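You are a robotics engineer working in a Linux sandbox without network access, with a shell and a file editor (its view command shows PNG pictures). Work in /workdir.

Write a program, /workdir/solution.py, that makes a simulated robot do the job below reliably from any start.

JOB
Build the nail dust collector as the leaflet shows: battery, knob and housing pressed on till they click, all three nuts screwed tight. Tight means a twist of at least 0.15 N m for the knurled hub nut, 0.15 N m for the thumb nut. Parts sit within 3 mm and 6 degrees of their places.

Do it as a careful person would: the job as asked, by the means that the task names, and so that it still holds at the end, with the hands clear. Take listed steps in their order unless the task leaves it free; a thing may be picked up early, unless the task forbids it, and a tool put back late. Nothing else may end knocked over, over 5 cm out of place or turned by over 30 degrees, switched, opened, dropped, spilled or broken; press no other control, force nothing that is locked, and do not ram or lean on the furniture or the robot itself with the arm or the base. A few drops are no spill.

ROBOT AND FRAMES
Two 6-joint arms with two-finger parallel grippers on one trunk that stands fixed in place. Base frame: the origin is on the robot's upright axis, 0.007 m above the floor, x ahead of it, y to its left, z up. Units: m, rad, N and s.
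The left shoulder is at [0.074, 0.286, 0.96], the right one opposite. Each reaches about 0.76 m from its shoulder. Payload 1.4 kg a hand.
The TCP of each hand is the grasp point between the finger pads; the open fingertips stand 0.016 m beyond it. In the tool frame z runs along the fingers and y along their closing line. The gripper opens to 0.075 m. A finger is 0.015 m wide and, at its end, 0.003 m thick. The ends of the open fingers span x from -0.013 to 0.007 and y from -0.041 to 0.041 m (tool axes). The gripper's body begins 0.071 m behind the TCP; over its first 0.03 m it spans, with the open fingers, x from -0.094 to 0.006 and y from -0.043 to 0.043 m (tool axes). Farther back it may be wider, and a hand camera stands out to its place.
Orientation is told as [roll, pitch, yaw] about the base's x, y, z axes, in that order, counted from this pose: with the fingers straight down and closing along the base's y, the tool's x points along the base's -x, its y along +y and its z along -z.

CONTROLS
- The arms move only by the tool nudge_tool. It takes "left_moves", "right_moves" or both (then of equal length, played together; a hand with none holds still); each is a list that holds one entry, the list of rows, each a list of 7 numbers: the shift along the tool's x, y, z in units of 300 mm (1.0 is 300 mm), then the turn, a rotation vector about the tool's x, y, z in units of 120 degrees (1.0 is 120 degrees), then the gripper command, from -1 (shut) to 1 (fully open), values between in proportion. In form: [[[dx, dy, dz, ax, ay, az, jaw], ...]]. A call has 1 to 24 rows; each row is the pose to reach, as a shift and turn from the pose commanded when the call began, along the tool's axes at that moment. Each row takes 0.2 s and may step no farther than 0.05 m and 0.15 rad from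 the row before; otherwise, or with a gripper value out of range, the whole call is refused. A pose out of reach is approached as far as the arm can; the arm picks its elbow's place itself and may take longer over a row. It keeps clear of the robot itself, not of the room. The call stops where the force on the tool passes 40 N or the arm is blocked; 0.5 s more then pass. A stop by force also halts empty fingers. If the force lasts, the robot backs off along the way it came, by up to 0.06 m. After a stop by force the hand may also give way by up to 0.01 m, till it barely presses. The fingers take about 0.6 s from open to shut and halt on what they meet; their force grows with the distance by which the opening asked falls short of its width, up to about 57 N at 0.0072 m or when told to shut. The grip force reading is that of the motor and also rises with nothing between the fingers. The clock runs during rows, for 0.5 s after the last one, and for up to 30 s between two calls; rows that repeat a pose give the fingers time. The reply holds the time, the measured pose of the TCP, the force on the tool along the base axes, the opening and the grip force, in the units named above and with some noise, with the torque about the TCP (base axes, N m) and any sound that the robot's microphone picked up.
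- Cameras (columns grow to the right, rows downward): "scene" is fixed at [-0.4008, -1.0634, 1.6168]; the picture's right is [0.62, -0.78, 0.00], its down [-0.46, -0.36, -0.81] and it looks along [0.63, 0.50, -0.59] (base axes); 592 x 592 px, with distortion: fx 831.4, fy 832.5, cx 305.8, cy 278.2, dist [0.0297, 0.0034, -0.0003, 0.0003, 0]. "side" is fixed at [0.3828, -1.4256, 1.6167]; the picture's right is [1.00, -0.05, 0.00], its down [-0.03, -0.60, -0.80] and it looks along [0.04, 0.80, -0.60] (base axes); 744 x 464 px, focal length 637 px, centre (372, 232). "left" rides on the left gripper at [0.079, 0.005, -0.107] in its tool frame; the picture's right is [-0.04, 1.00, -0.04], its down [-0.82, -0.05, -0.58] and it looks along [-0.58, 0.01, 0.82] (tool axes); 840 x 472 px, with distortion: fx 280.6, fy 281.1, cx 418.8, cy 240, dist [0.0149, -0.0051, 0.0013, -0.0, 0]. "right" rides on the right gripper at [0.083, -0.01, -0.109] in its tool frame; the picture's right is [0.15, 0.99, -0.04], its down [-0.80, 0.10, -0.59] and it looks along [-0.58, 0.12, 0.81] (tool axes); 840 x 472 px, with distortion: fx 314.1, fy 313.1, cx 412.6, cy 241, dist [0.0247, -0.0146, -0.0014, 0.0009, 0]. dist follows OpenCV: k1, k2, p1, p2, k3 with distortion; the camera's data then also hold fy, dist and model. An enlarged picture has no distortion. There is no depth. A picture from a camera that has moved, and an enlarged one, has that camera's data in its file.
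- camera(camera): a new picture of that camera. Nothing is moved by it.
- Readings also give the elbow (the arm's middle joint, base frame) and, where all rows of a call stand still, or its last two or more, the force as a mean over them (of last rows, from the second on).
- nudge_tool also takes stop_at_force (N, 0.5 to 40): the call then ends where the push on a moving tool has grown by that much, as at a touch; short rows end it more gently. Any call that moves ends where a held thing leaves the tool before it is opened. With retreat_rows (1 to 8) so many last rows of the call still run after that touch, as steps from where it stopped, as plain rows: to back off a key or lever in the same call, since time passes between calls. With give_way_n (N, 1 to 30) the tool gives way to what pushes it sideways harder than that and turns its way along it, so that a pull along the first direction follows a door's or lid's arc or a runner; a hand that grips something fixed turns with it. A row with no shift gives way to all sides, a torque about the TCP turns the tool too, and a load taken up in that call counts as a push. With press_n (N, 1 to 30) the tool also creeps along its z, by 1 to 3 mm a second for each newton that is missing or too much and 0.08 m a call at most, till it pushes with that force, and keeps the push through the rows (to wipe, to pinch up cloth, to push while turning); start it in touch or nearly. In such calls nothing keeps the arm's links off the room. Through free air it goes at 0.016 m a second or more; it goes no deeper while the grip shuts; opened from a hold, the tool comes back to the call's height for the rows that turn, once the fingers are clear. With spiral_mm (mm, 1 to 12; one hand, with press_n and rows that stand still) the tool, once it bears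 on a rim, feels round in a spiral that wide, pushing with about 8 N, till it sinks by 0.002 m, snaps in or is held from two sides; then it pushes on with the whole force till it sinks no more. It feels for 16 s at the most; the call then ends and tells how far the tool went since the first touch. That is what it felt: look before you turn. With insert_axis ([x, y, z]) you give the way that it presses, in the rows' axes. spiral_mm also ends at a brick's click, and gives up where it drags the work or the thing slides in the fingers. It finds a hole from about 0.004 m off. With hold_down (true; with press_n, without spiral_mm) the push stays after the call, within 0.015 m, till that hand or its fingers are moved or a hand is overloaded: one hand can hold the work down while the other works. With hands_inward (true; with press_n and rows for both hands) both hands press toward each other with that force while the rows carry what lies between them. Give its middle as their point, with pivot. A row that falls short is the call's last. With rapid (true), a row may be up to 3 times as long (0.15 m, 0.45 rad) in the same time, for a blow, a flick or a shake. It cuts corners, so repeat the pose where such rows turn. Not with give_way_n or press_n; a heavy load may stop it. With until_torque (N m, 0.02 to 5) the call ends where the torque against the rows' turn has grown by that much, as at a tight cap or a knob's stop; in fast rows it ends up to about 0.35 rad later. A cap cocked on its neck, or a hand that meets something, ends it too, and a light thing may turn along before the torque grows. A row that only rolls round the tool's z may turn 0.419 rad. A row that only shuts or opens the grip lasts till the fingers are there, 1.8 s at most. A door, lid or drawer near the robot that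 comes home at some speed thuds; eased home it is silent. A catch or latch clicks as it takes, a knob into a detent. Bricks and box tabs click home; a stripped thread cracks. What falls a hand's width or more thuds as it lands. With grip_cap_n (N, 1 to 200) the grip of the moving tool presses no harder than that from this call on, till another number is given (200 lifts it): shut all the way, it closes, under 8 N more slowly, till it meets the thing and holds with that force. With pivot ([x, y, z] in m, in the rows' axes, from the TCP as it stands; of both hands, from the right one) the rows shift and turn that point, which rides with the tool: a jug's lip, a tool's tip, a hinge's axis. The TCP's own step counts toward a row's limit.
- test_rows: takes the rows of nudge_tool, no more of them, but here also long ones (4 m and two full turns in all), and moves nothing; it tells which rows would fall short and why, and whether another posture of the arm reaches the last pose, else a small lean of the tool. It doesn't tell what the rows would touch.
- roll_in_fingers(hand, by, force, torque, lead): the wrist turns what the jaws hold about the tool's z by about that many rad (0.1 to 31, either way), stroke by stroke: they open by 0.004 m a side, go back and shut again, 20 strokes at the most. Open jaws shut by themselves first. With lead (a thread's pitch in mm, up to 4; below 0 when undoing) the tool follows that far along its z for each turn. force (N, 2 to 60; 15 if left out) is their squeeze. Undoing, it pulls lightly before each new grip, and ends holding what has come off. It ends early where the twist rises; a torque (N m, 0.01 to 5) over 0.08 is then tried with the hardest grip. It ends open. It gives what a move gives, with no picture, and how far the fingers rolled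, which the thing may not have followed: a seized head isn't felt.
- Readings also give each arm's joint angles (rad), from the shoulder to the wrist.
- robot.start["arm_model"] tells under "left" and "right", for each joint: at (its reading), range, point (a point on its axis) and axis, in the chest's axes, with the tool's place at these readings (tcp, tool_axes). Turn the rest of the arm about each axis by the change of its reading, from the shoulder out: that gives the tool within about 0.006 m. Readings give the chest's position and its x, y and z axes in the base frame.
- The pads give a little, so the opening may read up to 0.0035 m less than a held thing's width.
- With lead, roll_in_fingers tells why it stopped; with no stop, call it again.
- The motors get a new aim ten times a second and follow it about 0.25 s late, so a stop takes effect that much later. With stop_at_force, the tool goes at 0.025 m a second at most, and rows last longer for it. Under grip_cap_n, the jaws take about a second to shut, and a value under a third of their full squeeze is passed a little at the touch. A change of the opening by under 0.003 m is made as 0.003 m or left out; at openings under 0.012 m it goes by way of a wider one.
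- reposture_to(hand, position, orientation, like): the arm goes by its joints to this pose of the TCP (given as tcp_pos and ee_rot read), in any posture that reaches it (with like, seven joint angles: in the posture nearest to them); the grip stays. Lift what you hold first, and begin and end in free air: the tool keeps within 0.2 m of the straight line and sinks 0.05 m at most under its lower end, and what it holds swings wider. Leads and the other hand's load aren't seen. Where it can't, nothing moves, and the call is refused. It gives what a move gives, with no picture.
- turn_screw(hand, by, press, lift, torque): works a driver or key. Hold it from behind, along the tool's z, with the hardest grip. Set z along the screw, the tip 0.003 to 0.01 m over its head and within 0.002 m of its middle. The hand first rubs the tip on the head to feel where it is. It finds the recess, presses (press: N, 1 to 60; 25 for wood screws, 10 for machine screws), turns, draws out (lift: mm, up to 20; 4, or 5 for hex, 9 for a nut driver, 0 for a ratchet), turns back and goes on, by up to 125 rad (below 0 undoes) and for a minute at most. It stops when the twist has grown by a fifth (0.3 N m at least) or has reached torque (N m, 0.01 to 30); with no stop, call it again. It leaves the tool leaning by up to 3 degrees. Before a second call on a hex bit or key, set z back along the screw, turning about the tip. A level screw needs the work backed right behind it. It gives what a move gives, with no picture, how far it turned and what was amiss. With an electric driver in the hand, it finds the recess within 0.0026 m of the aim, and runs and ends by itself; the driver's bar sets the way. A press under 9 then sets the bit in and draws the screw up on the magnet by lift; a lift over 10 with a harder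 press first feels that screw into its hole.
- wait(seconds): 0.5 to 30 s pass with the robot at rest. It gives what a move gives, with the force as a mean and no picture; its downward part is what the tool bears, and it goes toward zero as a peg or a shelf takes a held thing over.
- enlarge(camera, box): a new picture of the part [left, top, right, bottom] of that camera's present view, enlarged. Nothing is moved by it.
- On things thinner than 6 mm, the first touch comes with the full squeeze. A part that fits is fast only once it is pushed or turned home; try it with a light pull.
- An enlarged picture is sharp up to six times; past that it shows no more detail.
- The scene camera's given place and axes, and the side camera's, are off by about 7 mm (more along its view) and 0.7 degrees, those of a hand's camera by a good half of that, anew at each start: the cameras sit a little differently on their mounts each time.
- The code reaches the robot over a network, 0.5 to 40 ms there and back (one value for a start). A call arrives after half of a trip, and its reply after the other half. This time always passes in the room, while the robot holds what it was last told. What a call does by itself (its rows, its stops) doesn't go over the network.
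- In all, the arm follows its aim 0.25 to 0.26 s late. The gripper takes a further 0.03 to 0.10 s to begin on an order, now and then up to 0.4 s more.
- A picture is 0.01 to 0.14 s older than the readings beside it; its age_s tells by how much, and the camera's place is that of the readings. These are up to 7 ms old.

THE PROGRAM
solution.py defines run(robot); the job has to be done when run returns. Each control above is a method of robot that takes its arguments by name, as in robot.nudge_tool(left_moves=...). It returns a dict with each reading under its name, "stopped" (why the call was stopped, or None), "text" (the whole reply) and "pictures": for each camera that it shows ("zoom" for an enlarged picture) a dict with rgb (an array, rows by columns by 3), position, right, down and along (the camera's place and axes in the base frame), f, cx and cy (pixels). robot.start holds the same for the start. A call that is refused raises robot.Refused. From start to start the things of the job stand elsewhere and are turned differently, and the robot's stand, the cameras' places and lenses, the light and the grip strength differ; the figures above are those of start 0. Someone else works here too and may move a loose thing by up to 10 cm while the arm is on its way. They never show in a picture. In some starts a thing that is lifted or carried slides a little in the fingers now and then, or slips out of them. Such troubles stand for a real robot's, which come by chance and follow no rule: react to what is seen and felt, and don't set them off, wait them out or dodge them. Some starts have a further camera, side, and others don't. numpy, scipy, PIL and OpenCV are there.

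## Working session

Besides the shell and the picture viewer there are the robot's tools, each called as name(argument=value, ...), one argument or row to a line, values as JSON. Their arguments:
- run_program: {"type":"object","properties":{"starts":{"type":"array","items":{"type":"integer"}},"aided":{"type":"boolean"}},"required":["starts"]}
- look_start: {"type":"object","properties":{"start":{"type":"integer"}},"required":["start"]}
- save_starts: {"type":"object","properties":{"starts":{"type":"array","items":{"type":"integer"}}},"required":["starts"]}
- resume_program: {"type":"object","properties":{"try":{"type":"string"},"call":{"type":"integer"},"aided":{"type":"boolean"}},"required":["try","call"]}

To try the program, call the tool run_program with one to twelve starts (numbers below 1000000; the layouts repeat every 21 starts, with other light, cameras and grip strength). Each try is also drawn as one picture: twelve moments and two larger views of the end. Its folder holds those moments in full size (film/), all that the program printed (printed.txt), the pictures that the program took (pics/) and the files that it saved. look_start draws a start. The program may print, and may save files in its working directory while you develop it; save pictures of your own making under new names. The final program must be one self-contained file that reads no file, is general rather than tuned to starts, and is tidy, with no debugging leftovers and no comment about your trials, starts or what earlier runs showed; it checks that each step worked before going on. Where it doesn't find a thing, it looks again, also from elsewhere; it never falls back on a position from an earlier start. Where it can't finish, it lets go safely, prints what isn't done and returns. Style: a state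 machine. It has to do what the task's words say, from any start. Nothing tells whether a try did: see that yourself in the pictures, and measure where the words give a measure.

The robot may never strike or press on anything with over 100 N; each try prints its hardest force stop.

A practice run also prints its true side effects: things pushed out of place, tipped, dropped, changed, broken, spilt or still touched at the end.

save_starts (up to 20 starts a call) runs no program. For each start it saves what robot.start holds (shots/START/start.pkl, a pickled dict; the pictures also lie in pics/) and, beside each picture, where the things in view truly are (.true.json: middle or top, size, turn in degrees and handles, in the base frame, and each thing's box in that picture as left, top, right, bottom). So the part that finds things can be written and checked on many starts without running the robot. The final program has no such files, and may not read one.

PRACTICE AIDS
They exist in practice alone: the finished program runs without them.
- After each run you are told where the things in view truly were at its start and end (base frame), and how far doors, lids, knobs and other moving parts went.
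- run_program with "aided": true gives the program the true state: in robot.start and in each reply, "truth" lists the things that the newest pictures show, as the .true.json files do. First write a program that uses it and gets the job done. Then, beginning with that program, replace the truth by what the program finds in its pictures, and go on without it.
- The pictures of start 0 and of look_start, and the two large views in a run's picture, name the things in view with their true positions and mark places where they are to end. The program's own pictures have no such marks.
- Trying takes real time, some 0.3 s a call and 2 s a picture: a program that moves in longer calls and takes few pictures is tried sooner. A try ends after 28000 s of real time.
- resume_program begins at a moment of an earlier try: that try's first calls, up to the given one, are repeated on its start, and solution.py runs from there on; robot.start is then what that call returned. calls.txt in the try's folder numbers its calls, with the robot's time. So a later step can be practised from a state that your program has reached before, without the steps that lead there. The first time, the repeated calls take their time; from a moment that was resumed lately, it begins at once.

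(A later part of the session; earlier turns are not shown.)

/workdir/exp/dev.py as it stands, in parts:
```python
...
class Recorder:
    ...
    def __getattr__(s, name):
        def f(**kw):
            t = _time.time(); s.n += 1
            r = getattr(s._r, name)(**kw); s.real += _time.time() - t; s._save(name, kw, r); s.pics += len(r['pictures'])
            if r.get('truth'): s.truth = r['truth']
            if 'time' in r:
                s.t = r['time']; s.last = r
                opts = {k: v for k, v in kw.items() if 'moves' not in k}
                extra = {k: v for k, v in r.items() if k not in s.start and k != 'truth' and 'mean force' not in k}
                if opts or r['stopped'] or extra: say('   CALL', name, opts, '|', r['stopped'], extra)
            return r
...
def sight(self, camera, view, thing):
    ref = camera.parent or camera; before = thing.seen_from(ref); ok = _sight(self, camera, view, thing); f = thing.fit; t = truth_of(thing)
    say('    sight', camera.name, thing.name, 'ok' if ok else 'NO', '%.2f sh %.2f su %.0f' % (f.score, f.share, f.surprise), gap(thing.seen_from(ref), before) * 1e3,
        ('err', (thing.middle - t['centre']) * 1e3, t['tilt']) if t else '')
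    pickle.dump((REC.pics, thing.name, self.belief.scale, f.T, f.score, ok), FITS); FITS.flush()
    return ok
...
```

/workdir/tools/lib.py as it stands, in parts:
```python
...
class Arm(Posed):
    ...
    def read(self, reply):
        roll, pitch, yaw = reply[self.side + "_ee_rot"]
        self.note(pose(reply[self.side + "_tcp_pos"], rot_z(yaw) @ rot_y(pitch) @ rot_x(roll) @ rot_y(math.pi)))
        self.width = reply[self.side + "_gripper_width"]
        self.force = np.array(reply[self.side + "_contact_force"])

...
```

```bash
cd /workdir; cut -c1-700 runs/009_start4/my.txt | head -90
```

```text
[1 p0 2s]    CALL nudge_tool {} | None {"left joints allow a turn about the tool's z of": [1.745, -2.618]}
[2 p0 4s]    CALL nudge_tool {} | None {"right joints allow a turn about the tool's z of": [1.396, -2.967]}
[4 p2 4s]     sight right chassis ok 0.67 sh 0.78 su 8 [  2.3 -20.5  10.3  71.6  18.2  20.5] ('err', array([3.6, 2.3, 2. ]), 0)
[5 p2 7s]    CALL nudge_tool {} | None {"right joints allow a turn about the tool's z of": [2.793, -1.396]}
[7 p4 7s]     sight right chassis ok 0.69 sh 0.81 su 9 [-1.3  0.3 -3.8 -6.8  5.9  6.2] ('err', array([8.9, 3.3, 2.1]), 0)
[8 p4 9s]    CALL nudge_tool {} | None {"right joints allow a turn about the tool's z of": [2.094, -2.094]}
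[10 p6 9s]     sight right chassis ok 0.67 sh 0.67 su 2 [ 0.8 -0.1 -0.2 -0.9  4.5  2. ] ('err', array([9.4, 3.2, 2.2]), 0)
[10 p6 9s] ===== knob 0.8698956670270886 0.0 0.06901955604553223
[11 p6 11s]    CALL nudge_tool {} | None {"right joints allow a turn about the tool's z of": [2.094, -2.094]}
[12 p7 11s]     sight right knob ok 0.78 sh 0.89 su 10 [-6.2 14.1 -1.8 11.3 18.6 -2.2] ('err', array([8.5, 5.7, 3.9]), 0)
[13 p7 12s]    CALL nudge_tool {} | None {"right joints allow a turn about the tool's z of": [2.094, -2.094]}
[13 p7 12s] approach [ 0.1  0.2  0.9 -1.1  1.1 12.9] [-0.8  1.3  0.6]
[14 p8 12s]     sight right knob ok 0.82 sh 0.94 su 1 [-0.3 -0.4 -0.3  0.4  3.6 -1.5] ('err', array([10.7,  4.3,  3.7]), 0)
[15 p8 13s]    CALL nudge_tool {} | None {"right joints allow a turn about the tool's z of": [2.094, -2.094]}
[15 p8 13s] approach [ 0.9 -0.4  1.6  0.8 -0.5 -0.4] [ 1.2 -0.7 -1.1]
[16 p9 13s]     sight right knob ok 0.83 sh 0.93 su 1 [ 0.2 -0.3 -0.2 -0.   2.5 -1.3] ('err', array([11.4,  3.9,  3.6]), 0)
[17 p9 14s]    CALL nudge_tool {} | None {"right joints allow a turn about the tool's z of": [2.094, -2.094]}
[17 p9 14s] approach [-0.3  0.1 -0.6  0.4 -0.5 -1.7] [-1.9  1.6  1.2]
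[18 p10 14s]     sight right knob ok 0.83 sh 0.90 su 1 [-0.  -0.4  0.2  0.3  1.6 -0.4] ('err', array([11.7,  3.7,  3.4]), 0)
[18 p10 14s] at [-0.2  0.6 -0.7 -0.3 -2.3 -1.8]
[19 p10 15s]    CALL nudge_tool {} | None {"right joints allow a turn about the tool's z of": [2.094, -2.094]}
[19 p10 15s] width 0.0192 0.0202654462526695 59.2
[20 p11 15s]     sight right knob ok 0.81 sh 0.68 su 0 [-0.3  0.3 -0.2  3.9  4.5 -1.9] ('err', array([12. ,  3.9,  3.5]), 0)
[21 p11 16s]    CALL nudge_tool {} | None {"right joints allow a turn about the tool's z of": [2.094, -2.094]}
[22 p12 16s]     sight right knob ok 0.82 sh 0.68 su 0 [ 0.   0.  -0.  -1.2  2.8 -0. ] ('err', array([11.7,  4.7,  3.4]), 0)
[22 p12 16s] in hand [-0.9 -0.1 -0.7  3.5  8.1 -2. ] 0.0192
[23 p12 19s]    CALL nudge_tool {} | None {"right joints allow a turn about the tool's z of": [2.094, -2.094]}
[24 p13 19s]     sight right chassis ok 0.52 sh 0.37 su 6 [-4.2  0.1 -4.1  3.5 -9.4 -1.5] ('err', array([11.3, -1.4, -0.7]), 0)
[24 p13 19s]     sight right knob ok 0.87 sh 0.68 su 0 [-0.1 -0.   0.1  1.1  0.4 -0.1] ('err', array([11.2, -0.9, -1.5]), 1)
[24 p13 19s] servo [ 4.4 -4.5 -9.6  0.9 -6.  -0. ] [-0.3 -0.1  0.6]
[25 p13 20s]    CALL nudge_tool {} | None {"right joints allow a turn about the tool's z of": [2.094, -2.094]}
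[26 p14 20s]     sight right chassis ok 0.61 sh 0.32 su 7 [-1.1 -0.6 -1.2 -5.2 -0.3  6. ] ('err', array([12.4, -1.3, -1.4]), 0)
[26 p14 20s]     sight right knob ok 0.87 sh 0.68 su 0 [-0.  -0.   0.1  0.7  0.5 -0.3] ('err', array([12.3, -0.7, -3.1]), 1)
[26 p14 20s] servo [ 1.2 -0.6  0.3  8.1 -7.3 -0. ] [-2.1 -0.9  0.3]
[27 p14 20s]    CALL nudge_tool {} | None {"right joints allow a turn about the tool's z of": [2.094, -2.094]}
[28 p15 20s]     sight right chassis ok 0.66 sh 0.31 su 1 [ 0.2  0.1 -0.1 -2.4  1.7  0.5] ('err', array([12.7, -1.3, -1.5]), 0)
[28 p15 20s]     sight right knob ok 0.87 sh 0.68 su 0 [-0.   0.   0.1  0.4  0.4 -0.1] ('err', array([12.2, -0.8, -3.1]), 1)
[28 p15 20s] servo [-1.5  0.6  1.1  4.1  3.8  0. ] [-2.2 -0.9  0.3]
[29 p15 21s]    CALL nudge_tool {} | None {"right joints allow a turn about the tool's z of": [2.094, -2.094]}
[30 p16 21s]     sight right chassis ok 0.66 sh 0.32 su 1 [-0.5 -0.3 -0.3 -1.8 -0.8  2. ] ('err', array([12.9, -1.3, -1.7]), 0)
[30 p16 21s]     sight right knob ok 0.86 sh 0.68 su 0 [-0.   0.   0.   0.3  0.3 -0.1] ('err', array([12.6, -0.9, -3.1]), 1)
[30 p16 21s] servo [0.3 0.7 1.  0.  2.1 0. ] [ 1.7  0.5 -0.4]
[31 p16 22s]    CALL nudge_tool {} | None {"right joints allow a turn about the tool's z of": [2.094, -2.094]}
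[32 p17 22s]     sight right chassis ok 0.65 sh 0.32 su 1 [ 0.   0.2 -0.2 -1.5  0.4 -0.2] ('err', array([13. , -1.3, -1.8]), 0)
[32 p17 22s]     sight right knob ok 0.86 sh 0.68 su 0 [-0.   0.   0.   0.2  0.3 -0.1] ('err', array([12.1, -0.7, -3.8]), 1)
[32 p17 22s] servo [-0.1  0.5  0.6  1.5  3.   0. ] [ 0.5 -0.3 -1.6]
[33 p17 23s]    CALL nudge_tool {} | None {"right joints allow a turn about the tool's z of": [2.094, -2.094]}
[34 p18 23s]     sight right chassis ok 0.66 sh 0.33 su 0 [-0.2  0.2 -0.  -0.6 -0.3  0. ] ('err', array([13.2, -1.3, -1.8]), 0)
[34 p18 23s]     sight right knob ok 0.87 sh 0.68 su 0 [-0.  -0.   0.   0.2  0.2  0. ] ('err', array([13.3, -0.4, -3.1]), 1)
[34 p18 23s] servo [-1.1  0.3 -0.1  2.1  4.3  0. ] [-0.7 -0.3 -0.1]
[35 p18 24s]    CALL nudge_tool {} | None {"right joints allow a turn about the tool's z of": [2.094, -2.094]}
[36 p19 24s]     sight right chassis ok 0.66 sh 0.34 su 0 [ 0.  -0.1 -0.1 -1.   0.5  0.7] ('err', array([13.3, -1.2, -1.9]), 0)
[36 p19 24s]     sight right knob ok 0.87 sh 0.68 su 0 [-0.   0.   0.   0.   0.3  0.1] ('err', array([13. , -0.2, -4. ]), 1)
[36 p19 24s] servo [-0.7 -1.  -1.3 -5.6  0.6 -0. ] [ 0.1  0.7 -0.4]
[37 p19 25s]    CALL nudge_tool {} | None {"right joints allow a turn about the tool's z of": [2.094, -2.094]}
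[38 p19 26s]    CALL nudge_tool {} | None {"right joints allow a turn about the tool's z of": [2.094, -2.094]}
[39 p20 26s]     sight right chassis ok 0.65 sh 0.30 su 1 [ 0.2 -0.   0.3  0.1  0.7 -0.6] ('err', array([13.3, -1.2, -1.9]), 0)
[39 p20 26s]     sight right knob ok 0.86 sh 0.68 su 0 [-0.1 -0.   0.1  3.5  1.2  0. ] ('err', array([13.3, -0.3, -3.6]), 1)
[39 p20 26s] down misfit [0.2 7.8 3.7] true rel [ 69.1 -36.3  28.3] 42.397488487247756 38.0 1 ch [0.467, -0.175, 0.754] -81.0 F [-0.8  0.3  0.7] lag [-0.2  0.1 -0.9 -0.3  2.7  0.1]
[40 p20 27s]    CALL nudge_tool {} | None {"right joints allow a turn about the tool's z of": [2.094, -2.094]}
[41 p21 27s]     sight right chassis ok 0.63 sh 0.28 su 0 [-0.2  0.1  0.2 -0.3  0.1  1. ] ('err', array([13.5, -1.2, -2. ]), 0)
[41 p21 27s]     sight right knob ok 0.87 sh 0.68 su 0 [ 0.1  0.1 -0.2 -5.6 -3.8  0. ] ('err', array([13.4, -0.1, -3.3]), 1)
[41 p21 27s] down misfit [0.  2.1 4.6] true rel [ 69.1 -36.3  21.7] 35.86540943445696 38.0 1 ch [0.467, -0.175, 0.754] -81.0 F [-0.3  0.   3.6] lag [-0.4 -0.2 -1.5 -1.7  2.8  1. ]
[42 p21 29s]    CALL nudge_tool {'press_n': 8, 'insert_axis': [0.008916747551930906, -0.009178407800380888, 0.9999181208695765]} | None {"right joints allow a turn about the tool's z of": [2.094, -2.094]}
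[42 p21 29s] TEXT time: 29.4 / right_tcp_pos: [0.4421, -0.2461, 0.7862] / right_ee_rot: [-0.03, 0.066, 0.122] / right_contact_force: [2.0, 0.4, 9.2] / right_mean force: [0.69, 0.23, 8.73] / right_ft_torque: [0.0, -0.02, -0.02] / right_gripper_width: 0.0192 / right_grip_force: 59.0 / right_joint angles: [0.148, 0.855, 0.0, 1.41, 0.946, 1.599, 0.028] / right_elbow: [0.2771, -0.267, 1.1329] / right joints allow a turn about the tool's z of: [2.094, -2.094]
[43 p22 29s]     sight right chassis ok 0.64 sh 0.28 su 1 [ 0.3 -0.1  0.3 -0.1  0.5  0.9] ('err', array([13.3, -1.3, -2.1]), 0)
[43 p22 29s]     sight right knob ok 0.85 sh 0.68 su 0 [ 0.1 -0.  -0.1  2.4 -1.6 -0.1] ('err', array([13.1, -0.2, -3.8]), 1)
[43 p22 29s] pressed misfit [0.1 1.8 3.4] true rel [ 69.1 -36.2  21.7] 34.764808931145346 38.0 1 ch [0.467, -0.175, 0.754] -81.0 F [2.  0.4 9.2] lag [ 0.3 -0.3  0.1 -0.6 -1.   0.1]
[44 p22 32s]    CALL nudge_tool {'press_n': 16, 'insert_axis': [0.008238960174146357, -0.009342973990200296, 0.9999224111761208]} | None {"right joints allow a turn about the tool's z of": [2.094, -2.094], 'heard': 'snap'}
[44 p22 32s] TEXT time: 31.8 / right_tcp_pos: [0.4418, -0.2459, 0.7843] / right_ee_rot: [-0.03, 0.066, 0.122] / right_contact_force: [1.2, 1.0, 15.7] / right_mean force: [1.38, 0.33, 15.23] / right_ft_torque: [0.0, -0.09, -0.02] / right_gripper_width: 0.0192 / right_grip_force: 59.1 / right_joint angles: [0.15, 0.857, 0.0, 1.414, 0.939, 1.599, 0.026] / right_elbow: [0.2771, -0.267, 1.1329] / right joints allow a turn about the tool's z of: [2.094, -2.094] / heard: snap
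[45 p23 32s]     sight right chassis ok 0.60 sh 0.28 su 6 [ 0.6 -0.5  0.6  0.2  1.1  1.2] ('err', array([12.9, -1.8, -2.3]), 0)
[45 p23 32s]     sight right knob ok 0.85 sh 0.68 su 0 [ 0.2  0.  -0.2 -0.4  4.6  0. ] ('err', array([12.9, -0.5, -4.3]), 1)
[45 p23 32s] pressed misfit [0.3 0.4 3. ] true rel [ 69.  -36.2  20.6] 33.64858253145669 38.0 1 ch [0.467, -0.175, 0.754] -81.0 F [ 1.2  1.  15.7] lag [ 0.3  0.3  0.2 -0.5 -1.4 -0.1]
[46 p23 34s]    CALL nudge_tool {'press_n': 28, 'insert_axis': [0.009070365812919486, -0.009627253301155998, 0.9999125184024327]} | None {"right joints allow a turn about the tool's z of": [2.094, -2.094]}
[46 p23 34s] TEXT time: 34.1 / right_tcp_pos: [0.439, -0.2463, 0.7821] / right_ee_rot: [-0.03, 0.073, 0.122] / right_contact_force: [2.3, 0.3, 27.3] / right_mean force: [1.84, 0.36, 26.25] / right_ft_torque: [0.0, -0.22, 0.0] / right_gripper_width: 0.0192 / right_grip_force: 59.2 / right_joint angles: [0.148, 0.859, 0.0, 1.422, 0.935, 1.599, 0.026] / right_elbow: [0.2771, -0.267, 1.1329] / right joints allow a turn about the tool's z of: [2.094, -2.094]
[47 p24 34s]     sight right chassis ok 0.57 sh 0.28 su 22 [ 4.1 -0.   1.  -0.9  7.   1.4] ('err', array([10.9, -2.3, -2.6]), 0)
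[47 p24 34s]     sight right knob ok 0.85 sh 0.67 su 0 [ 0.   0.  -0.1 -0.1  3.1  0.4] ('err', array([12. , -0.9, -6.1]), 1)
[47 p24 34s] pressed misfit [ 1.5 -1.1  4.2] true rel [ 68.9 -36.2  20.6] 33.61681438194095 38.0 1 ch [0.467, -0.175, 0.754] -81.0 F [ 2.3  0.3 27.3] lag [ 0.   0.4  0.1 -0.6 -1.  -0. ]
[48 p24 35s]    CALL nudge_tool {} | None {"right joints allow a turn about the tool's z of": [2.094, -2.094]}
[49 p24 36s]    CALL nudge_tool {} | None {"right joints allow a turn about the tool's z of": [2.094, -2.094]}
[50 p25 36s]     sight right chassis ok 0.56 sh 0.29 su 19 [ -4.4   0.3  -1.3  -0.5  -5.9 -12.4] ('err', array([13.5, -1.7, -2.5]), 0)
[50 p25 36s]     sight right knob ok 0.79 sh 0.89 su 5 [ 2.4 -1.5 -5.8 12.3 13.  -9.1] ('err', array([13.7, -1.4, -2.6]), 0)
[50 p25 36s] left misfit [ 0.5  2.3 16.1] true rel [ 68.9 -36.2  20.6] 34.68446875663728 38.0 0 ch [0.467, -0.175, 0.754] -81.0 F [ 3.8  1.6 -1.7] lag [ 0.4  0.8 16.3 -3.9  4.3  2.5]
[50 p25 36s] ===== damper 0.628331869308439 0.0 0.19974303245544434
[51 p25 40s]    CALL nudge_tool {} | None {"right joints allow a turn about the tool's z of": [2.094, -2.094]}
[52 p26 40s]     sight right damper ok 0.90 sh 0.76 su 10 [ -7.7 -13.2  -0.3   3.4 -19.7   6.8] ('err', array([10.5, -0.3, -2.9]), 0)
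[53 p26 41s]    CALL nudge_tool {} | None {"right joints allow a turn about the tool's z of": [2.094, -2.094]}
[53 p26 41s] approach [ 0.1 -0.7  0.1 -5.4 -2.6 -7. ] [-0.5 -0.7  1. ]
[54 p27 41s]     sight right damper ok 0.90 sh 1.00 su 2 [-0.6 -1.9  0.1  1.9 -2.3  2.1] ('err', array([10.6, -1.1, -3.2]), 0)
[55 p27 42s]    CALL nudge_tool {} | None {"right joints allow a turn about the tool's z of": [2.094, -2.094]}
```

```bash
cd /workdir && grep -v "sight.* ok\|approach" runs/009_start12/my.txt | sed -n '/===== motor/,$p' | cut -c1-330 | grep -v TEXT | head -120
```

```text
[134 p64 101s] ===== motor 0.38403587455100413 0.0 0.06106138229370117
[135 p64 104s]    CALL nudge_tool {} | None {"right joints allow a turn about the tool's z of": [2.793, -1.222], 'stops so far': '3, the hardest at 57 N'}
[137 p65 105s]    CALL nudge_tool {} | None {"right joints allow a turn about the tool's z of": [2.793, -1.222], 'stops so far': '3, the hardest at 57 N'}
[139 p66 106s]    CALL nudge_tool {} | None {"right joints allow a turn about the tool's z of": [2.793, -1.222], 'stops so far': '3, the hardest at 57 N'}
[141 p67 107s]    CALL nudge_tool {} | None {"right joints allow a turn about the tool's z of": [2.793, -1.222], 'stops so far': '3, the hardest at 57 N'}
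[142 p68 107s] at [-0.3  0.6  4.2 -0.4 -1.7 -2.8]
[143 p68 109s]    CALL nudge_tool {} | None {"right joints allow a turn about the tool's z of": [2.793, -1.222], 'stops so far': '3, the hardest at 57 N'}
[143 p68 109s] width 0.0328 0.03373830354037535 59.4
[145 p69 110s]    CALL nudge_tool {} | None {"right joints allow a turn about the tool's z of": [2.793, -1.222], 'stops so far': '3, the hardest at 57 N'}
[146 p70 110s] in hand [ 0.7  0.1  3.8 -4.6  0.3 -7.8] 0.0328
[146 p70 110s] Traceback (most recent call last):
  File "solution.py", line 1293, in run
    arm.follow(pl.path(arm, raised(goal, seat.mouth + .015) @ inv(thing.local), arm.width))
               ~~~~~~~^^^^^^^^^^^^^^^^^^^^^^^^^^^^^^^^^^^^^^^^^^^^^^^^^^^^^^^^^^^^^^^^^^^^
  File "solution.py", line 1185, in path
    raise Setback(f"the {arm.side} arm has no clear path")
<run_path>.Setback: the right arm has no clear path

[147 p70 111s]    CALL nudge_tool {} | None {"right joints allow a turn about the tool's z of": [2.793, -1.222], 'stops so far': '3, the hardest at 57 N'}
[148 p70 112s]    CALL nudge_tool {} | None {"right joints allow a turn about the tool's z of": [2.793, -1.222], 'stops so far': '3, the hardest at 57 N'}
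[148 p70 112s] ===== housing 3.951560617792753 28.0 0.021445274353027344
[149 p70 116s]    CALL nudge_tool {} | None {"right joints allow a turn about the tool's z of": [0.873, -0.175], 'stops so far': '3, the hardest at 57 N'}
[151 p71 116s]    CALL nudge_tool {} | None {"right joints allow a turn about the tool's z of": [0.873, -0.175], 'stops so far': '3, the hardest at 57 N'}
[153 p72 118s]    CALL nudge_tool {} | None {"right joints allow a turn about the tool's z of": [0.873, -0.524], 'stops so far': '3, the hardest at 57 N'}
[155 p73 118s]    CALL nudge_tool {} | None {"right joints allow a turn about the tool's z of": [0.873, -0.524], 'stops so far': '3, the hardest at 57 N'}
[156 p74 118s] at [-0.   0.8  1.5  4.6 -4.3 -1.1]
[157 p74 119s]    CALL nudge_tool {} | None {"right joints allow a turn about the tool's z of": [0.873, -0.524], 'stops so far': '3, the hardest at 57 N'}
[157 p74 119s] width 0.0029 0.003971903237350039 58.5
[159 p75 121s]    CALL nudge_tool {} | None {"right joints allow a turn about the tool's z of": [0.873, -0.175], 'stops so far': '3, the hardest at 57 N'}
[160 p76 121s] in hand [-0.8 -0.1  0.2  3.5  1.5  3.6] 0.0029
[161 p76 125s]    CALL nudge_tool {} | None {"right joints allow a turn about the tool's z of": [1.92, -2.094], 'stops so far': '3, the hardest at 57 N'}
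[162 p76 127s]    CALL nudge_tool {} | None {"right joints allow a turn about the tool's z of": [1.92, -2.269], 'stops so far': '3, the hardest at 57 N'}
[163 p77 127s] servo [  6.7   1.6  -6.2  -1.7 -24.2   0.9] [-1.4 -0.6  0.3]
[164 p77 128s]    CALL nudge_tool {} | None {"right joints allow a turn about the tool's z of": [1.92, -2.269], 'stops so far': '3, the hardest at 57 N'}
[165 p78 128s] servo [  1.5  -1.6  -1.5 -11.7  -2.9  -2.8] [-0.4 -0.2  1.5]
[166 p78 129s]    CALL nudge_tool {} | None {"right joints allow a turn about the tool's z of": [1.92, -2.269], 'stops so far': '3, the hardest at 57 N'}
[167 p79 129s] servo [  0.4  -3.8  -0.9 -17.8  -4.2   2.6] [-2.3 -0.2  2.2]
[168 p79 130s]    CALL nudge_tool {} | None {"right joints allow a turn about the tool's z of": [1.92, -2.094], 'stops so far': '3, the hardest at 57 N'}
[169 p80 130s] servo [  0.2  -3.6  -0.1 -19.3  -0.3   1.2] [-1.1 -1.   2.1]
[170 p80 131s]    CALL nudge_tool {} | None {"right joints allow a turn about the tool's z of": [1.92, -2.094], 'stops so far': '3, the hardest at 57 N'}
[171 p81 131s] servo [ -0.1  -3.4  -0.5 -15.1  -1.8  -4.3] [-2.7 -1.2  0.5]
[172 p81 132s]    CALL nudge_tool {} | None {"right joints allow a turn about the tool's z of": [1.92, -2.094], 'stops so far': '3, the hardest at 57 N'}
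[173 p82 132s] servo [ -0.2  -3.6  -0.4 -18.8   1.   -2.9] [ 0.1 -0.1  2.2]
[174 p82 133s]    CALL nudge_tool {} | None {"right joints allow a turn about the tool's z of": [1.92, -2.094], 'stops so far': '3, the hardest at 57 N'}
[175 p83 133s] servo [ -0.1  -4.   -1.1 -14.2   1.4   0.8] [0.2 0.2 1.5]
[176 p83 134s]    CALL nudge_tool {} | None {"right joints allow a turn about the tool's z of": [1.92, -2.094], 'stops so far': '3, the hardest at 57 N'}
[177 p83 135s]    CALL nudge_tool {} | None {"right joints allow a turn about the tool's z of": [1.92, -2.094], 'stops so far': '3, the hardest at 57 N'}
[178 p84 135s] down misfit [ 3.9 10.  27.7] true rel [-30.   -0.7  45.3] 21.155767001688165 -104.0 1 ch [0.507, -0.332, 0.764] -105.0 F [-5.1  1.1 16.4] lag [  6.1 -10.    1.6 -60.9 -19.4 -12.6]
[179 p84 136s]    CALL nudge_tool {} | None {"right joints allow a turn about the tool's z of": [1.92, -2.094], 'stops so far': '3, the hardest at 57 N'}
[180 p85 136s] down misfit [ 3.6  7.9 31.8] true rel [-29.1  -0.5  45.3] 21.144513151956946 -104.0 2 ch [0.507, -0.332, 0.764] -105.0 F [-9.8  3.1 28.5] lag [  7.1  -9.2  -2.9 -53.5 -22.4 -14.2]
[181 p85 139s]    CALL nudge_tool {'press_n': 8, 'insert_axis': [0.4968963147234313, 0.032123982141470594, 0.8672151418106393]} | None {"right joints allow a turn about the tool's z of": [1.92, -2.094], 'stops so far': '3, the hardest at 57 N'}
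[182 p86 139s] pressed misfit [ 3.9 11.8 27.8] true rel [-29.1  -0.5  45.3] 20.139645610618796 -104.0 1 ch [0.507, -0.332, 0.764] -105.0 F [-2.9  1.1  6.8] lag [ 0.3 -0.2 -0.1 -0.   0.1  0.6]
[183 p86 141s]    CALL nudge_tool {'press_n': 16, 'insert_axis': [0.4898551671533192, 0.03485748425773698, 0.8711066932382138]} | None {"right joints allow a turn about the tool's z of": [1.92, -2.094], 'stops so far': '3, the hardest at 57 N'}
[184 p87 141s] pressed misfit [ 3.6 10.8 26.3] true rel [-30.   -0.7  45.3] 21.145152694425928 -104.0 1 ch [0.507, -0.333, 0.764] -105.0 F [-5.5  2.7 17. ] lag [ 0.4  0.1 -0.2 -0.2  1.9 -0.8]
[185 p87 144s]    CALL nudge_tool {'press_n': 28, 'insert_axis': [0.4916378713078028, 0.03611096887947751, 0.8700506889960595]} | None {"right joints allow a turn about the tool's z of": [1.92, -2.094], 'stops so far': '3, the hardest at 57 N'}
[186 p88 144s] pressed misfit [ 3.6  9.4 25.8] true rel [-30.   -0.7  45.3] 21.141030675752646 -104.0 1 ch [0.507, -0.333, 0.764] -105.0 F [-9.6  2.5 26.9] lag [ 0.1 -0.2  0.1 -0.3 -0.1 -1.4]
[187 p88 145s]    CALL nudge_tool {} | None {"right joints allow a turn about the tool's z of": [1.92, -2.094], 'stops so far': '3, the hardest at 57 N'}
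[188 p88 146s]    CALL nudge_tool {} | None {"right joints allow a turn about the tool's z of": [1.92, -2.094], 'stops so far': '3, the hardest at 57 N'}
[189 p89 146s]     sight right housing NO 0.25 sh 0.77 su 1 [0. 0. 0. 0. 0. 0.] ('err', array([  6.4,  -1.1, -10.9]), 5)
[189 p89 146s] left misfit [16.6  0.9 33. ] true rel [-22.6   6.5  42.3] 11.079217331721557 -102.0 5 ch [0.507, -0.333, 0.764] -105.0 F [-0.3  0.1 -2.4] lag [-2.7  6.9  9.5 44.2  5.9 12.8]
[189 p89 146s] ===== filter 0.506759241280323 7.0 0.01737499237060547
[190 p89 148s]    CALL nudge_tool {} | None {"right joints allow a turn about the tool's z of": [2.094, -1.92], 'stops so far': '3, the hardest at 57 N'}
[192 p90 149s]    CALL nudge_tool {} | None {"right joints allow a turn about the tool's z of": [2.094, -1.92], 'stops so far': '3, the hardest at 57 N'}
[194 p91 150s]    CALL nudge_tool {} | None {"right joints allow a turn about the tool's z of": [2.094, -1.92], 'stops so far': '3, the hardest at 57 N'}
[196 p92 151s]    CALL nudge_tool {} | None {"right joints allow a turn about the tool's z of": [2.094, -1.92], 'stops so far': '3, the hardest at 57 N'}
[197 p93 151s] at [ 0.5  0.9  0.4  4.8  0.5 -0.9]
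[198 p93 152s]    CALL nudge_tool {} | None {"right joints allow a turn about the tool's z of": [2.094, -1.92], 'stops so far': '3, the hardest at 57 N'}
[198 p93 152s] width 0.002 0.0029785497487729387 59.0
[200 p94 153s]    CALL nudge_tool {} | None {"right joints allow a turn about the tool's z of": [2.094, -1.92], 'stops so far': '3, the hardest at 57 N'}
[201 p95 153s] in hand [-0.4  0.  -0.5  5.8 -0.1  3.1] 0.002
[202 p95 156s]    CALL nudge_tool {} | None {"right joints allow a turn about the tool's z of": [1.92, -2.269], 'stops so far': '3, the hardest at 57 N'}
[203 p96 156s]     sight right housing NO 0.42 sh 0.36 su 6 [0. 0. 0. 0. 0. 0.] ('err', array([  6.7,  -2.3, -10.1]), 5)
[203 p96 156s] servo [-3.4  7.5 -4.6 46.8  6.6  3.8] [-0.1  0.3  1.1]
[204 p96 157s]    CALL nudge_tool {} | None {"right joints allow a turn about the tool's z of": [1.92, -2.269], 'stops so far': '3, the hardest at 57 N'}
[205 p97 157s]     sight right housing NO 0.44 sh 0.33 su 2 [0. 0. 0. 0. 0. 0.] ('err', array([ 6.6, -1.8, -8.9]), 5)
[205 p97 157s] servo [-2.3  7.  -2.7 21.4 14.6  9. ] [-3.3 -0.9  6.9]
[206 p97 158s]    CALL nudge_tool {} | None {"right joints allow a turn about the tool's z of": [1.92, -2.269], 'stops so far': '3, the hardest at 57 N'}
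[207 p98 158s]     sight right housing NO 0.42 sh 0.39 su 8 [0. 0. 0. 0. 0. 0.] ('err', array([ 6.4, -1.5, -8.8]), 5)
[207 p98 158s] servo [-2.1  6.3 -2.5 19.6 12.1  1.3] [-2.2 -2.4 11.8]
[208 p98 159s]    CALL nudge_tool {} | None {"right joints allow a turn about the tool's z of": [1.92, -2.269], 'stops so far': '3, the hardest at 57 N'}
[209 p99 159s]     sight right housing NO 0.46 sh 0.29 su 1 [0. 0. 0. 0. 0. 0.] ('err', array([ 6.2, -2.5, -8.7]), 5)
[209 p99 159s] servo [-2.1  6.  -2.5 20.9 10.9  0.8] [ 0.1 -3.8 15. ]
[210 p99 161s]    CALL nudge_tool {} | None {"right joints allow a turn about the tool's z of": [1.92, -2.269], 'stops so far': '3, the hardest at 57 N'}
[211 p100 161s]     sight right housing NO 0.45 sh 0.29 su 1 [0. 0. 0. 0. 0. 0.] ('err', array([ 6. , -2.3, -8.7]), 5)
[211 p100 161s] servo [-1.9  5.  -2.4 16.   7.5 -6.5] [ 2.9 -6.3 20.6]
[212 p100 162s]    CALL nudge_tool {} | None {"right joints allow a turn about the tool's z of": [1.92, -2.269], 'stops so far': '3, the hardest at 57 N'}
[213 p101 162s]     sight right housing NO 0.45 sh 0.26 su 1 [0. 0. 0. 0. 0. 0.] ('err', array([ 5.7, -2.2, -8.6]), 5)
[213 p101 162s] servo [-1.9  4.6 -1.7 18.3  7.6 -8. ] [ 2.3 -6.2 22.9]
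[214 p101 163s]    CALL nudge_tool {} | None {"right joints allow a turn about the tool's z of": [1.92, -2.269], 'stops so far': '3, the hardest at 57 N'}
[215 p102 163s]     sight right housing NO 0.45 sh 0.39 su 9 [0. 0. 0. 0. 0. 0.] ('err', array([ 5.5, -2.3, -8.6]), 5)
[215 p102 163s] servo [ -1.8   4.3  -1.1  18.4   7.5 -10.6] [ 3.6 -7.  25.6]
[216 p102 164s]    CALL nudge_tool {} | None {"right joints allow a turn about the tool's z of": [1.92, -2.269], 'stops so far': '3, the hardest at 57 N'}
[217 p102 165s]    CALL nudge_tool {} | None {"right joints allow a turn about the tool's z of": [1.92, -2.269], 'stops so far': '3, the hardest at 57 N'}
[218 p103 165s]     sight right chassis NO 0.46 sh 0.25 su 8 [0. 0. 0. 0. 0. 0.] ('err', array([-1.9,  1.5, -2.9]), 0)
[218 p103 165s]     sight right housing NO 0.42 sh 0.42 su 12 [0. 0. 0. 0. 0. 0.] ('err', array([ 5.5, -3.3, -8.6]), 4)
[218 p103 165s] down misfit [ 1.1  7.9 28.1] true rel [-19.6  14.7  83. ] 90.10604184071602 -105.0 1 ch [0.507, -0.332, 0.764] -105.0 F [ 2.7 -8.3 31.2] lag [-13.5  33.8  -9.2 162.   59.6 -18.8]
[219 p103 167s]    CALL nudge_tool {} | stopped in row 2 (right hand): the force on the tool passed its limit at 45 N (the readings are from after the stop); the commanded pose is now the measured one {"right joints allow a turn about the tool's z of": [1.92, -2.269], 'stops so far': '4, the hardest at 57 N', 'stopped in row 2 (
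[220 p104 167s]     sight right housing NO 0.43 sh 0.33 su 12 [0. 0. 0. 0. 0. 0.] ('err', array([ 6.9, -3.5, -8.5]), 4)
[220 p104 167s] down misfit [ 2.9 15.9 19.2] true rel [-19.6  14.7  83. ] 91.1238941296292 -105.0 1 ch [0.507, -0.332, 0.764] -105.0 F [-0.3 -2.4 14. ] lag [ 0.  -0.2 -0.3 -0.5  0.8  0.4]
[221 p104 168s]    CALL nudge_tool {} | None {"right joints allow a turn about the tool's z of": [1.92, -2.269], 'stops so far': '4, the hardest at 57 N'}
[222 p104 169s]    CALL nudge_tool {} | None {"right joints allow a turn about the tool's z of": [1.92, -2.269], 'stops so far': '4, the hardest at 57 N'}
[223 p105 169s] left misfit [ 0.2  9.9 72.6] true rel [-21.9  15.1  77.9] 78.95661948717814 -102.0 6 ch [0.507, -0.332, 0.764] -105.0 F [-5.4 -0.2  0.4] lag [  2.4  -3.2   7.7  -4.2 -20.7  -0.3]
[223 p105 169s] ===== grille inf None 0.0019047260284423828
[223 p105 169s] ===== thumb nut 0.679146609117108 0.0 0.14345836639404297
[224 p105 172s]    CALL nudge_tool {} | None {"right joints allow a turn about the tool's z of": [1.745, -2.094], 'stops so far': '4, the hardest at 57 N'}
[226 p106 173s]    CALL nudge_tool {} | None {"right joints allow a turn about the tool's z of": [1.745, -2.269], 'stops so far': '4, the hardest at 57 N'}
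[228 p107 174s]    CALL nudge_tool {} | None {"right joints allow a turn about the tool's z of": [1.92, -2.269], 'stops so far': '4, the hardest at 57 N'}
[230 p108 175s]    CALL nudge_tool {} | None {"right joints allow a turn about the tool's z of": [1.92, -2.269], 'stops so far': '4, the hardest at 57 N'}
[231 p109 175s] at [ 1.1  1.1  0.5 -1.8 -0.2  0.5]
[232 p109 176s]    CALL nudge_tool {} | None {"right joints allow a turn about the tool's z of": [2.094, -2.269], 'stops so far': '4, the hardest at 57 N'}
[232 p109 176s] width 0.0215 0.022721337509786988 59.2
[234 p110 177s]    CALL nudge_tool {} | None {"right joints allow a turn about the tool's z of": [2.094, -2.269], 'stops so far': '4, the hardest at 57 N'}
[235 p111 177s] in hand [ 0.5 -0.1  0.6  8.7 12.4  4.6] 0.0215
[236 p111 180s]    CALL nudge_tool {} | None {"right joints allow a turn about the tool's z of": [1.92, -2.269], 'stops so far': '4, the hardest at 57 N'}
[237 p112 180s]     sight right housing NO 0.34 sh 0.45 su 54 [0. 0. 0. 0. 0. 0.] ('err', array([ 4.6, -0.3, -7.3]), 5)
[237 p112 180s] servo [  0.2  -5.1  -7.9 -18.  -18.9  -0.4] [ 0.7  0.1 -0.1]
[238 p112 181s]    CALL nudge_tool {} | None {"right joints allow a turn about the tool's z of": [1.92, -2.269], 'stops so far': '4, the hardest at 57 N'}
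[239 p113 181s]     sight right housing NO 0.35 sh 0.44 su 54 [0. 0. 0. 0. 0. 0.] ('err', array([  7.6,  -0.5, -10.3]), 5)
[239 p113 181s] servo [  5.4  -5.   -5.9 -19.6 -12.5  -0.5] [-1.2  1.9 15.4]
[240 p113 182s]    CALL nudge_tool {} | None {"right joints allow a turn about the tool's z of": [1.92, -2.269], 'stops so far': '4, the hardest at 57 N'}
```

```bash
cd /workdir && python3 - <<'E'
s=open('exp/dev.py').read()
s=s.replace("and 'mean force' not in k}","and not any(x in k for x in ('mean force', 'joints allow', 'stops so', 'stopped'))}")
s=s.replace("if 'moves' not in k}","if k[-5:] not in ('moves', '_axis', 'pivot')}")
s=s.replace("('err', (thing.middle - t['centre']) * 1e3, t['tilt']) if t else ''","f\"err {(thing.middle - t['centre']) * 1e3} {t['tilt']}\" if t else ''")
open('exp/dev.py','w').write(s)
E
f() { grep -v "CALL nudge_tool {} | None.*[]']}$\|CALL.*press_n\|TEXT" $1 | sed 's/{"right joints[^]]*]//'; }
f runs/009_start4/my.txt | sed -n '/===== motor/,$p' | cut -c1-200 | head -20; echo; f runs/009_start12/my.txt | grep -v "sight.* ok\|approach" | sed '/===== motor/,$d' | cut -c1-250; grep -i "heard" runs/009_start12/my.txt | grep -v TEXT| sed 's/{"right joints[^]]*]//' | cut -c1-300;  f runs/009_start12/my.txt | grep "roll" | cut -c1-600 | head -8
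```

```text
[10 p6 11s] ===== knob 1.245612449629482 0.0 0.07030367851257324
[18 p10 17s] at [ 0.5 -0.1  1.3  4.4  1.4  1.2]
[19 p10 18s] width 0.0206 0.021760777571129652 58.8
[22 p12 19s] in hand [ 0.3  0.1 -0.5 -0.1  5.6  1. ] 0.0206
[24 p13 22s] servo [ -2.8  -1.  -13.9   9.1  12.2   0. ] [-0.1  0.3  1.5]
[26 p14 23s] servo [ 0.2  0.3  0.3  4.4 -6.4 -0. ] [ 0.2 -0.4  0.6]
[28 p15 24s] down misfit [ 0.3  8.1 14.5] true rel [ 68.1 -35.2  27.3] 41.500953813498064 29.0 0 ch [0.506, -0.332, 0.764] -105.0 F [-1.6  0.9  0.9] lag [-0.2  0.1 -1.4 -1.1 -1.5 -2.4]
[30 p16 26s] down misfit [ 0.1  1.6 15.2] true rel [ 68.1 -35.2  21.3] 35.43196703283217 29.0 0 ch [0.506, -0.332, 0.764] -105.0 F [ 2.8 -0.5  3.8] lag [-0.2  0.3 -1.9 -1.8 -2.6 -2.3]
[32 p17 28s] pressed misfit [ 0.1  1.2 16.7] true rel [ 68.4 -36.2  21.2] 35.415099977321695 29.0 0 ch [0.506, -0.332, 0.764] -105.0 F [ 0.1 -0.9  8.1] lag [ 0.3 -0.1 -0.1  0.3 -0.1  1.1]
[34 p18 30s] pressed misfit [ 1.1 -0.5 14.4] true rel [ 68.  -35.2  20.2] 34.373884592500254 29.0 0 ch [0.506, -0.332, 0.764] -105.0 F [-0.4 -0.3 15.3] lag [ 0.1  0.1  0.   0.2  0.7 -0. ]
[36 p19 33s] pressed misfit [ 0.3 -2.  23.3] true rel [ 68.  -35.1  20.2] 34.336167144107144 29.0 0 ch [0.506, -0.332, 0.764] -105.0 F [ 1.4 -0.8 27.7] lag [ 0.2 -0.3 -0.2 -0.4  0.2  0.2]
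[37 p19 34s]    CALL nudge_tool {} | stopped in row 1 (right hand): the force on the tool passed its limit at 57 N (the readings are from after the stop); the commanded pose is now the measured one , 'stops so far': '1, the hardest at 57 N', 'stopped
[39 p20 35s] left misfit [ 0.4  2.2 17.7] true rel [ 67.9 -35.1  20.2] 34.2829280497122 29.0 0 ch [0.506, -0.332, 0.764] -105.0 F [ 4.7 -0.3 -1. ] lag [ 0.8 -0.5  2.7 -2.2  2.8 -1.2]
[39 p20 35s] ===== damper 0.6507600163086055 0.0 0.13222527503967285
[47 p24 40s] at [-0.6  0.1 -0.3 -1.3  1.3  4.5]
[48 p24 41s] width 0.0075 0.013884461657119058 58.9
[51 p26 42s]     sight right damper NO 0.47 sh 0.45 su 2 [0. 0. 0. 0. 0. 0.] ('err', array([-0.2,  1.8, -0.6]), 1)
[51 p26 42s] in hand [-0.5 -1.6 -1.  52.7  3.6 12.8] 0.0075
[53 p27 44s]     sight right damper NO 0.49 sh 0.44 su 1 [0. 0. 0. 0. 0. 0.] ('err', array([-0.7,  2. , -1.6]), 2)
[53 p27 44s] servo [  1.6   0.7 -11.    4.4   7.4   0. ] [-1.6 -0.3  0.2]
[55 p28 45s]     sight right damper NO 0.48 sh 0.43 su 1 [0. 0. 0. 0. 0. 0.] ('err', array([ 0.6,  1.9, -1.5]), 3)
[55 p28 45s] servo [ 1.   0.  -0.1  0.5  2.3  0. ] [-2.1  0.1  0.2]
[57 p29 46s]     sight right damper NO 0.50 sh 0.43 su 1 [0. 0. 0. 0. 0. 0.] ('err', array([ 1.1,  1.7, -2.1]), 3)
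[57 p29 46s] servo [-2.2 -0.8  0.5 -3.7  1.1 -0. ] [-4.6 -0.5  0.5]
[59 p30 47s]     sight right damper NO 0.47 sh 0.44 su 1 [0. 0. 0. 0. 0. 0.] ('err', array([ 0.5,  2.8, -1.4]), 3)
[59 p30 47s] servo [ 1.6 -0.8  1.7 -1.7 -7.   0. ] [ 4.6 -0.2 -1. ]
[61 p31 48s] servo [-1.8  0.1 -0.4 20.1 -4.8 -0. ] [-2.5 -0.5  0.5]
[63 p32 49s]     sight right damper NO 0.47 sh 0.45 su 1 [0. 0. 0. 0. 0. 0.] ('err', array([ 1.6,  2.3, -2. ]), 3)
[63 p32 49s] servo [ 0.6 -1.4  0.3  2.2 -4.6 -0. ] [ 3.1  0.5 -1. ]
[65 p33 50s]     sight right damper NO 0.49 sh 0.42 su 1 [0. 0. 0. 0. 0. 0.] ('err', array([ 0.8,  1.4, -1.7]), 4)
[65 p33 50s] servo [ 0.6 -0.5 -0.  -0.4 -1.6  0. ] [1.6 0.6 0.2]
[68 p34 52s]     sight right damper NO 0.48 sh 0.43 su 7 [0. 0. 0. 0. 0. 0.] ('err', array([ 0.9,  2. , -1.9]), 4)
[68 p34 52s] down misfit [ 1.9 19.6  4.7] true rel [-68.1 -38.1  17.2] 33.30353874148434 136.0 4 ch [0.506, -0.332, 0.764] -105.0 F [2.4 0.4 6.5] lag [-0.6  0.3  0.9  5.  -4.4  4. ]
[70 p35 54s]     sight right damper NO 0.48 sh 0.42 su 6 [0. 0. 0. 0. 0. 0.] ('err', array([ 1.3,  2.6, -5.3]), 4)
[70 p35 54s] down misfit [ 3.8 16.6 15.1] true rel [-68.  -38.   17.1] 33.22301690974213 135.0 4 ch [0.506, -0.332, 0.764] -105.0 F [ 1.2 -0.7 25.9] lag [  2.1  -0.2 -13.2  -2.4 -12.4   5.2]
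[73 p36 56s]     sight right damper NO 0.30 sh 0.82 su 38 [0. 0. 0. 0. 0. 0.] ('err', array([-8.1, -8.1,  1.8]), 90)
[73 p36 56s] left misfit [ 2.2  2.9 21.8] true rel [-83.2 -31.7  -4. ] 9.05350713448163 59.0 90 ch [0.506, -0.333, 0.764] -105.0 F [ 0.4  0.1 -1.1] lag [ 1.  -1.2  5.8 -5.3 -2.6  2.1]
[73 p36 56s] ===== damper 3.014989772549826 28.0 0.07657456398010254
[81 p40 61s] at [ 0.2 -1.9 -0.4 -5.7 -0.3 -4.3]
[82 p40 62s] width 0.0075 0.013917258596959664 59.1
[83 p41 62s]     sight right damper NO 0.41 sh 0.63 su 8 [0. 0. 0. 0. 0. 0.] ('err', array([ 2.5,  2.4, -2.2]), 2)
[85 p42 63s]     sight right damper NO 0.40 sh 0.64 su 12 [0. 0. 0. 0. 0. 0.] ('err', array([ 3.1,  2.9, -0.8]), 2)
[85 p42 63s] in hand [ 0.7  1.6 -0.8 -1.3 -3.6 -1.9] 0.0075
[87 p43 65s]     sight right damper NO 0.43 sh 0.62 su 8 [0. 0. 0. 0. 0. 0.] ('err', array([ 2.1,  4.1, -1.7]), 2)
[87 p43 65s] servo [-0.  -1.2 -8.5  0.4 -4.  -0. ] [ 0.8 -0.1 -0.2]
[89 p44 66s]     sight right damper NO 0.40 sh 0.62 su 8 [0. 0. 0. 0. 0. 0.] ('err', array([ 1.5,  3.7, -1.7]), 1)
[89 p44 66s] servo [-0.4 -1.2  0.5  2.2  3.1  0. ] [ 3.4 -0.2 -1.1]
[91 p45 67s]     sight right damper NO 0.41 sh 0.62 su 8 [0. 0. 0. 0. 0. 0.] ('err', array([ 2.3,  4. , -1.1]), 2)
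[91 p45 67s] servo [-0.1 -0.8  0.9  2.5  2.6  0. ] [ 1.4  0.7 -0.6]
[93 p46 68s]     sight right damper NO 0.42 sh 0.62 su 8 [0. 0. 0. 0. 0. 0.] ('err', array([ 1.8,  3.4, -1.6]), 2)
[93 p46 68s] servo [-0.7  0.7 -1.7 -1.4 -1.4  0. ] [-1.4  1.2 -0.5]
[95 p47 69s]     sight right damper NO 0.41 sh 0.62 su 8 [0. 0. 0. 0. 0. 0.] ('err', array([ 2.4,  3.5, -1.3]), 2)
[95 p47 69s] servo [-0.3  0.5 -0.9 -0.9 -2.1  0. ] [ 0.1 -0.2  0.7]
[97 p48 70s]     sight right damper NO 0.40 sh 0.62 su 8 [0. 0. 0. 0. 0. 0.] ('err', array([ 1.9,  3.6, -1.4]), 2)
[97 p48 70s] servo [ 0.3  0.4  0.1 -0.9 -2.5  0. ] [0.2 0.2 0.8]
[99 p49 71s]     sight right damper NO 0.40 sh 0.62 su 8 [0. 0. 0. 0. 0. 0.] ('err', array([ 2.5,  3.9, -2.3]), 2)
[99 p49 71s] servo [0.7 0.2 1.  0.7 1.3 0. ] [-2.7  1.3 -0.4]
[102 p50 73s]     sight right damper NO 0.40 sh 0.63 su 7 [0. 0. 0. 0. 0. 0.] ('err', array([ 3.2,  4. , -2.3]), 1)
[102 p50 73s] down misfit [ 0.9 20.2  5.3] true rel [13.5 39.  17.1] 34.185098813910564 77.0 1 ch [0.506, -0.333, 0.764] -105.0 F [-1.2 -0.2  8.8] lag [-1.1  0.4 -1.4  2.7 -0.   0.9]
[103 p50 76s]    CALL nudge_tool {} | stopped in row 5 (right hand): the force on the tool passed its limit at 49 N (the readings are from after the stop); the commanded pose is now the measured one , 'stops so far': '2, the hardest at 57 N', 'stoppe
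[104 p51 76s]     sight right damper NO 0.41 sh 0.61 su 7 [0. 0. 0. 0. 0. 0.] ('err', array([ 2.8,  3.5, -2.5]), 1)
[104 p51 76s] down misfit [ 1.3 20.2 13.8] true rel [13.2 39.9 17.1] 34.16222949896038 77.0 1 ch [0.506, -0.333, 0.764] -105.0 F [-0.4  0.1 10.2] lag [ 0.3  0.  -0.1  0.5  0.6 -0.4]
[107 p52 78s]     sight right damper NO 0.44 sh 0.97 su 20 [0. 0. 0. 0. 0. 0.] ('err', array([2.6, 8.6, 2.2]), 78)
[107 p52 78s] left misfit [ 1.8 17.   5.7] true rel [18.9 38.3  9. ] 22.107414096592663 135.0 78 ch [0.506, -0.333, 0.764] -105.0 F [ 0.4  0.3 -1.8] lag [  1.8  -0.2   4.9   1.2 -13.3  -0.8]
[107 p52 78s] ===== damper 6.144095646458108 41.0 0.04156970977783203
[116 p56 86s] at [-0.9 -1.6 -0.9 -1.   6.6 -0.8]
[117 p56 86s] width 0.007 0.013931977691025893 58.7
[118 p57 86s]     sight right damper NO 0.28 sh 0.57 su 1 [0. 0. 0. 0. 0. 0.] ('err', array([ 2.3,  4. , -0.2]), 0)
[120 p58 88s]     sight right damper NO 0.37 sh 0.58 su 7 [0. 0. 0. 0. 0. 0.] ('err', array([2.8, 4.4, 1.7]), 0)
[120 p58 88s] in hand [-2.1  0.2  0.4  1.9 -4.9 -5.1] 0.007
[123 p59 92s]     sight right damper NO 0.37 sh 0.55 su 9 [0. 0. 0. 0. 0. 0.] ('err', array([ 2.8,  1.6, -2.1]), 1)
[123 p59 92s] servo [  2.5  -0.5  -7.8 -10.1 -10.7   0.1] [-2.   0.2  1.7]
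[125 p60 93s]     sight right damper NO 0.37 sh 0.56 su 8 [0. 0. 0. 0. 0. 0.] ('err', array([ 2.4,  2.3, -1.5]), 0)
[125 p60 93s] servo [ 0.8  1.2 -0.7  1.4  1.5  0. ] [ 0.  -0.6  0.8]
[127 p61 94s]     sight right damper NO 0.36 sh 0.55 su 8 [0. 0. 0. 0. 0. 0.] ('err', array([ 2.3,  2.9, -1.1]), 0)
[127 p61 94s] servo [-0.2 -0.3  0.2  0.8  3.1  0. ] [0.5 0.  0.3]
[129 p62 96s]     sight right damper NO 0.37 sh 0.55 su 3 [0. 0. 0. 0. 0. 0.] ('err', array([ 2.6,  2.7, -2. ]), 1)
[129 p62 96s] down misfit [ 1.  20.2  7. ] true rel [-68.8  38.9  17.1] 34.256199654706165 18.0 1 ch [0.506, -0.333, 0.764] -105.0 F [-8.2  0.2 10.7] lag [  4.9  -0.2   1.    3.  -11.5  -0.7]
[130 p62 98s]    CALL nudge_tool {} | stopped in row 5 (right hand): the force on the tool passed its limit at 50 N (the readings are from after the stop); the commanded pose is now the measured one , 'stops so far': '3, the hardest at 57 N', 'stoppe
[131 p63 98s]     sight right damper NO 0.38 sh 0.55 su 3 [0. 0. 0. 0. 0. 0.] ('err', array([ 2.8,  1.4, -2.1]), 2)
[131 p63 98s] down misfit [ 1.8 20.4 23.4] true rel [-67.9  39.2  17.1] 33.2477973763096 18.0 2 ch [0.507, -0.332, 0.764] -105.0 F [-4.9  0.1 13.8] lag [-0.   0.2 -0.1 -1.1  1.9  0.7]
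[134 p64 101s]     sight right damper NO 0.30 sh 0.92 su 6 [0. 0. 0. 0. 0. 0.] ('err', array([ 3.5, -1.5,  4.9]), 55)
[134 p64 101s] left misfit [ 3.2 22.4 26.2] true rel [-71.8  38.1  12.1] 24.186159776038412 13.0 55 ch [0.507, -0.332, 0.764] -105.0 F [-0.1  0.3 -0.6] lag [ 2.4  0.1  6.2 -1.7 -9.7  0.2]
[134 p64 101s] ===== damper inf None 0.012134552001953125
[33 p17 30s]    CALL nudge_tool {'press_n': 16, 'insert_axis': [-0.007398725054411755, 0.009962655470541775, 0.9999229992172121]} | None , 'heard': 'snap'}
[255 p120 240s]    CALL roll_in_fingers {'hand': 'right', 'by': 6.3, 'force': 20, 'torque': 0.2, 'lead': 1.0} | the grip shut on nothing {'stops so far': '4, the hardest at 57 N', 'fingers rolled': 1.571, 'strokes': 2}
[256 p121 240s] rolled misfit [ 33.8   9.5 184.1] true rel [-29.1 -28.8  77.1] 90.32580978119357 -18.0 9 ch [0.507, -0.332, 0.764] -105.0 F [ 1.6  0.6 -0.1] lag [ 0.   0.2  0.2 -0.8  0.1  0.1]
[257 p121 242s]    CALL roll_in_fingers {'hand': 'right', 'by': 6.3, 'force': 20, 'torque': 0.2, 'lead': 1.0} | the jaws are shut, and hold nothing {'stops so far': '4, the hardest at 57 N', 'fingers rolled': 0.0, 'strokes': 0}
[258 p122 242s] rolled misfit [32.2  3.4 51.1] true rel [-29.1 -28.8  77.2] 90.3742613907011 -18.0 9 ch [0.507, -0.332, 0.764] -105.0 F [2.  0.2 0.8] lag [ 0.   0.2  0.2 -0.8  0.1  0.1]
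[259 p122 245s]    CALL roll_in_fingers {'hand': 'right', 'by': 6.3, 'force': 20, 'torque': 0.2, 'lead': 1.0} | the jaws are shut, and hold nothing {'stops so far': '4, the hardest at 57 N', 'fingers rolled': 0.0, 'strokes': 0}
[260 p123 245s] rolled misfit [32.3  0.8 44.3] true rel [-29.1 -28.8  77.2] 90.40051188296337 -18.0 9 ch [0.507, -0.332, 0.764] -105.0 F [ 1.2 -0.2  0.4] lag [ 0.   0.2  0.2 -0.8  0.1  0.1]
[296 p139 347s]    CALL roll_in_fingers {'hand': 'right', 'by': 6.3, 'force': 20, 'torque': 0.2, 'lead': 1.0} | the grip shut on nothing {'stops so far': '4, the hardest at 57 N', 'fingers rolled': 4.346, 'strokes': 6}
[297 p140 347s] rolled misfit [  1.2   4.2 146.7] true rel [-25.5  95.1  78.2] 92.39890734788057 78.0 7 ch [0.507, -0.332, 0.764] -105.0 F [4.2 0.8 0.5] lag [-0.1 -0.2  0.  -0.   0.9 -0.3]
```

View /workdir/runs/009_start12/film.png

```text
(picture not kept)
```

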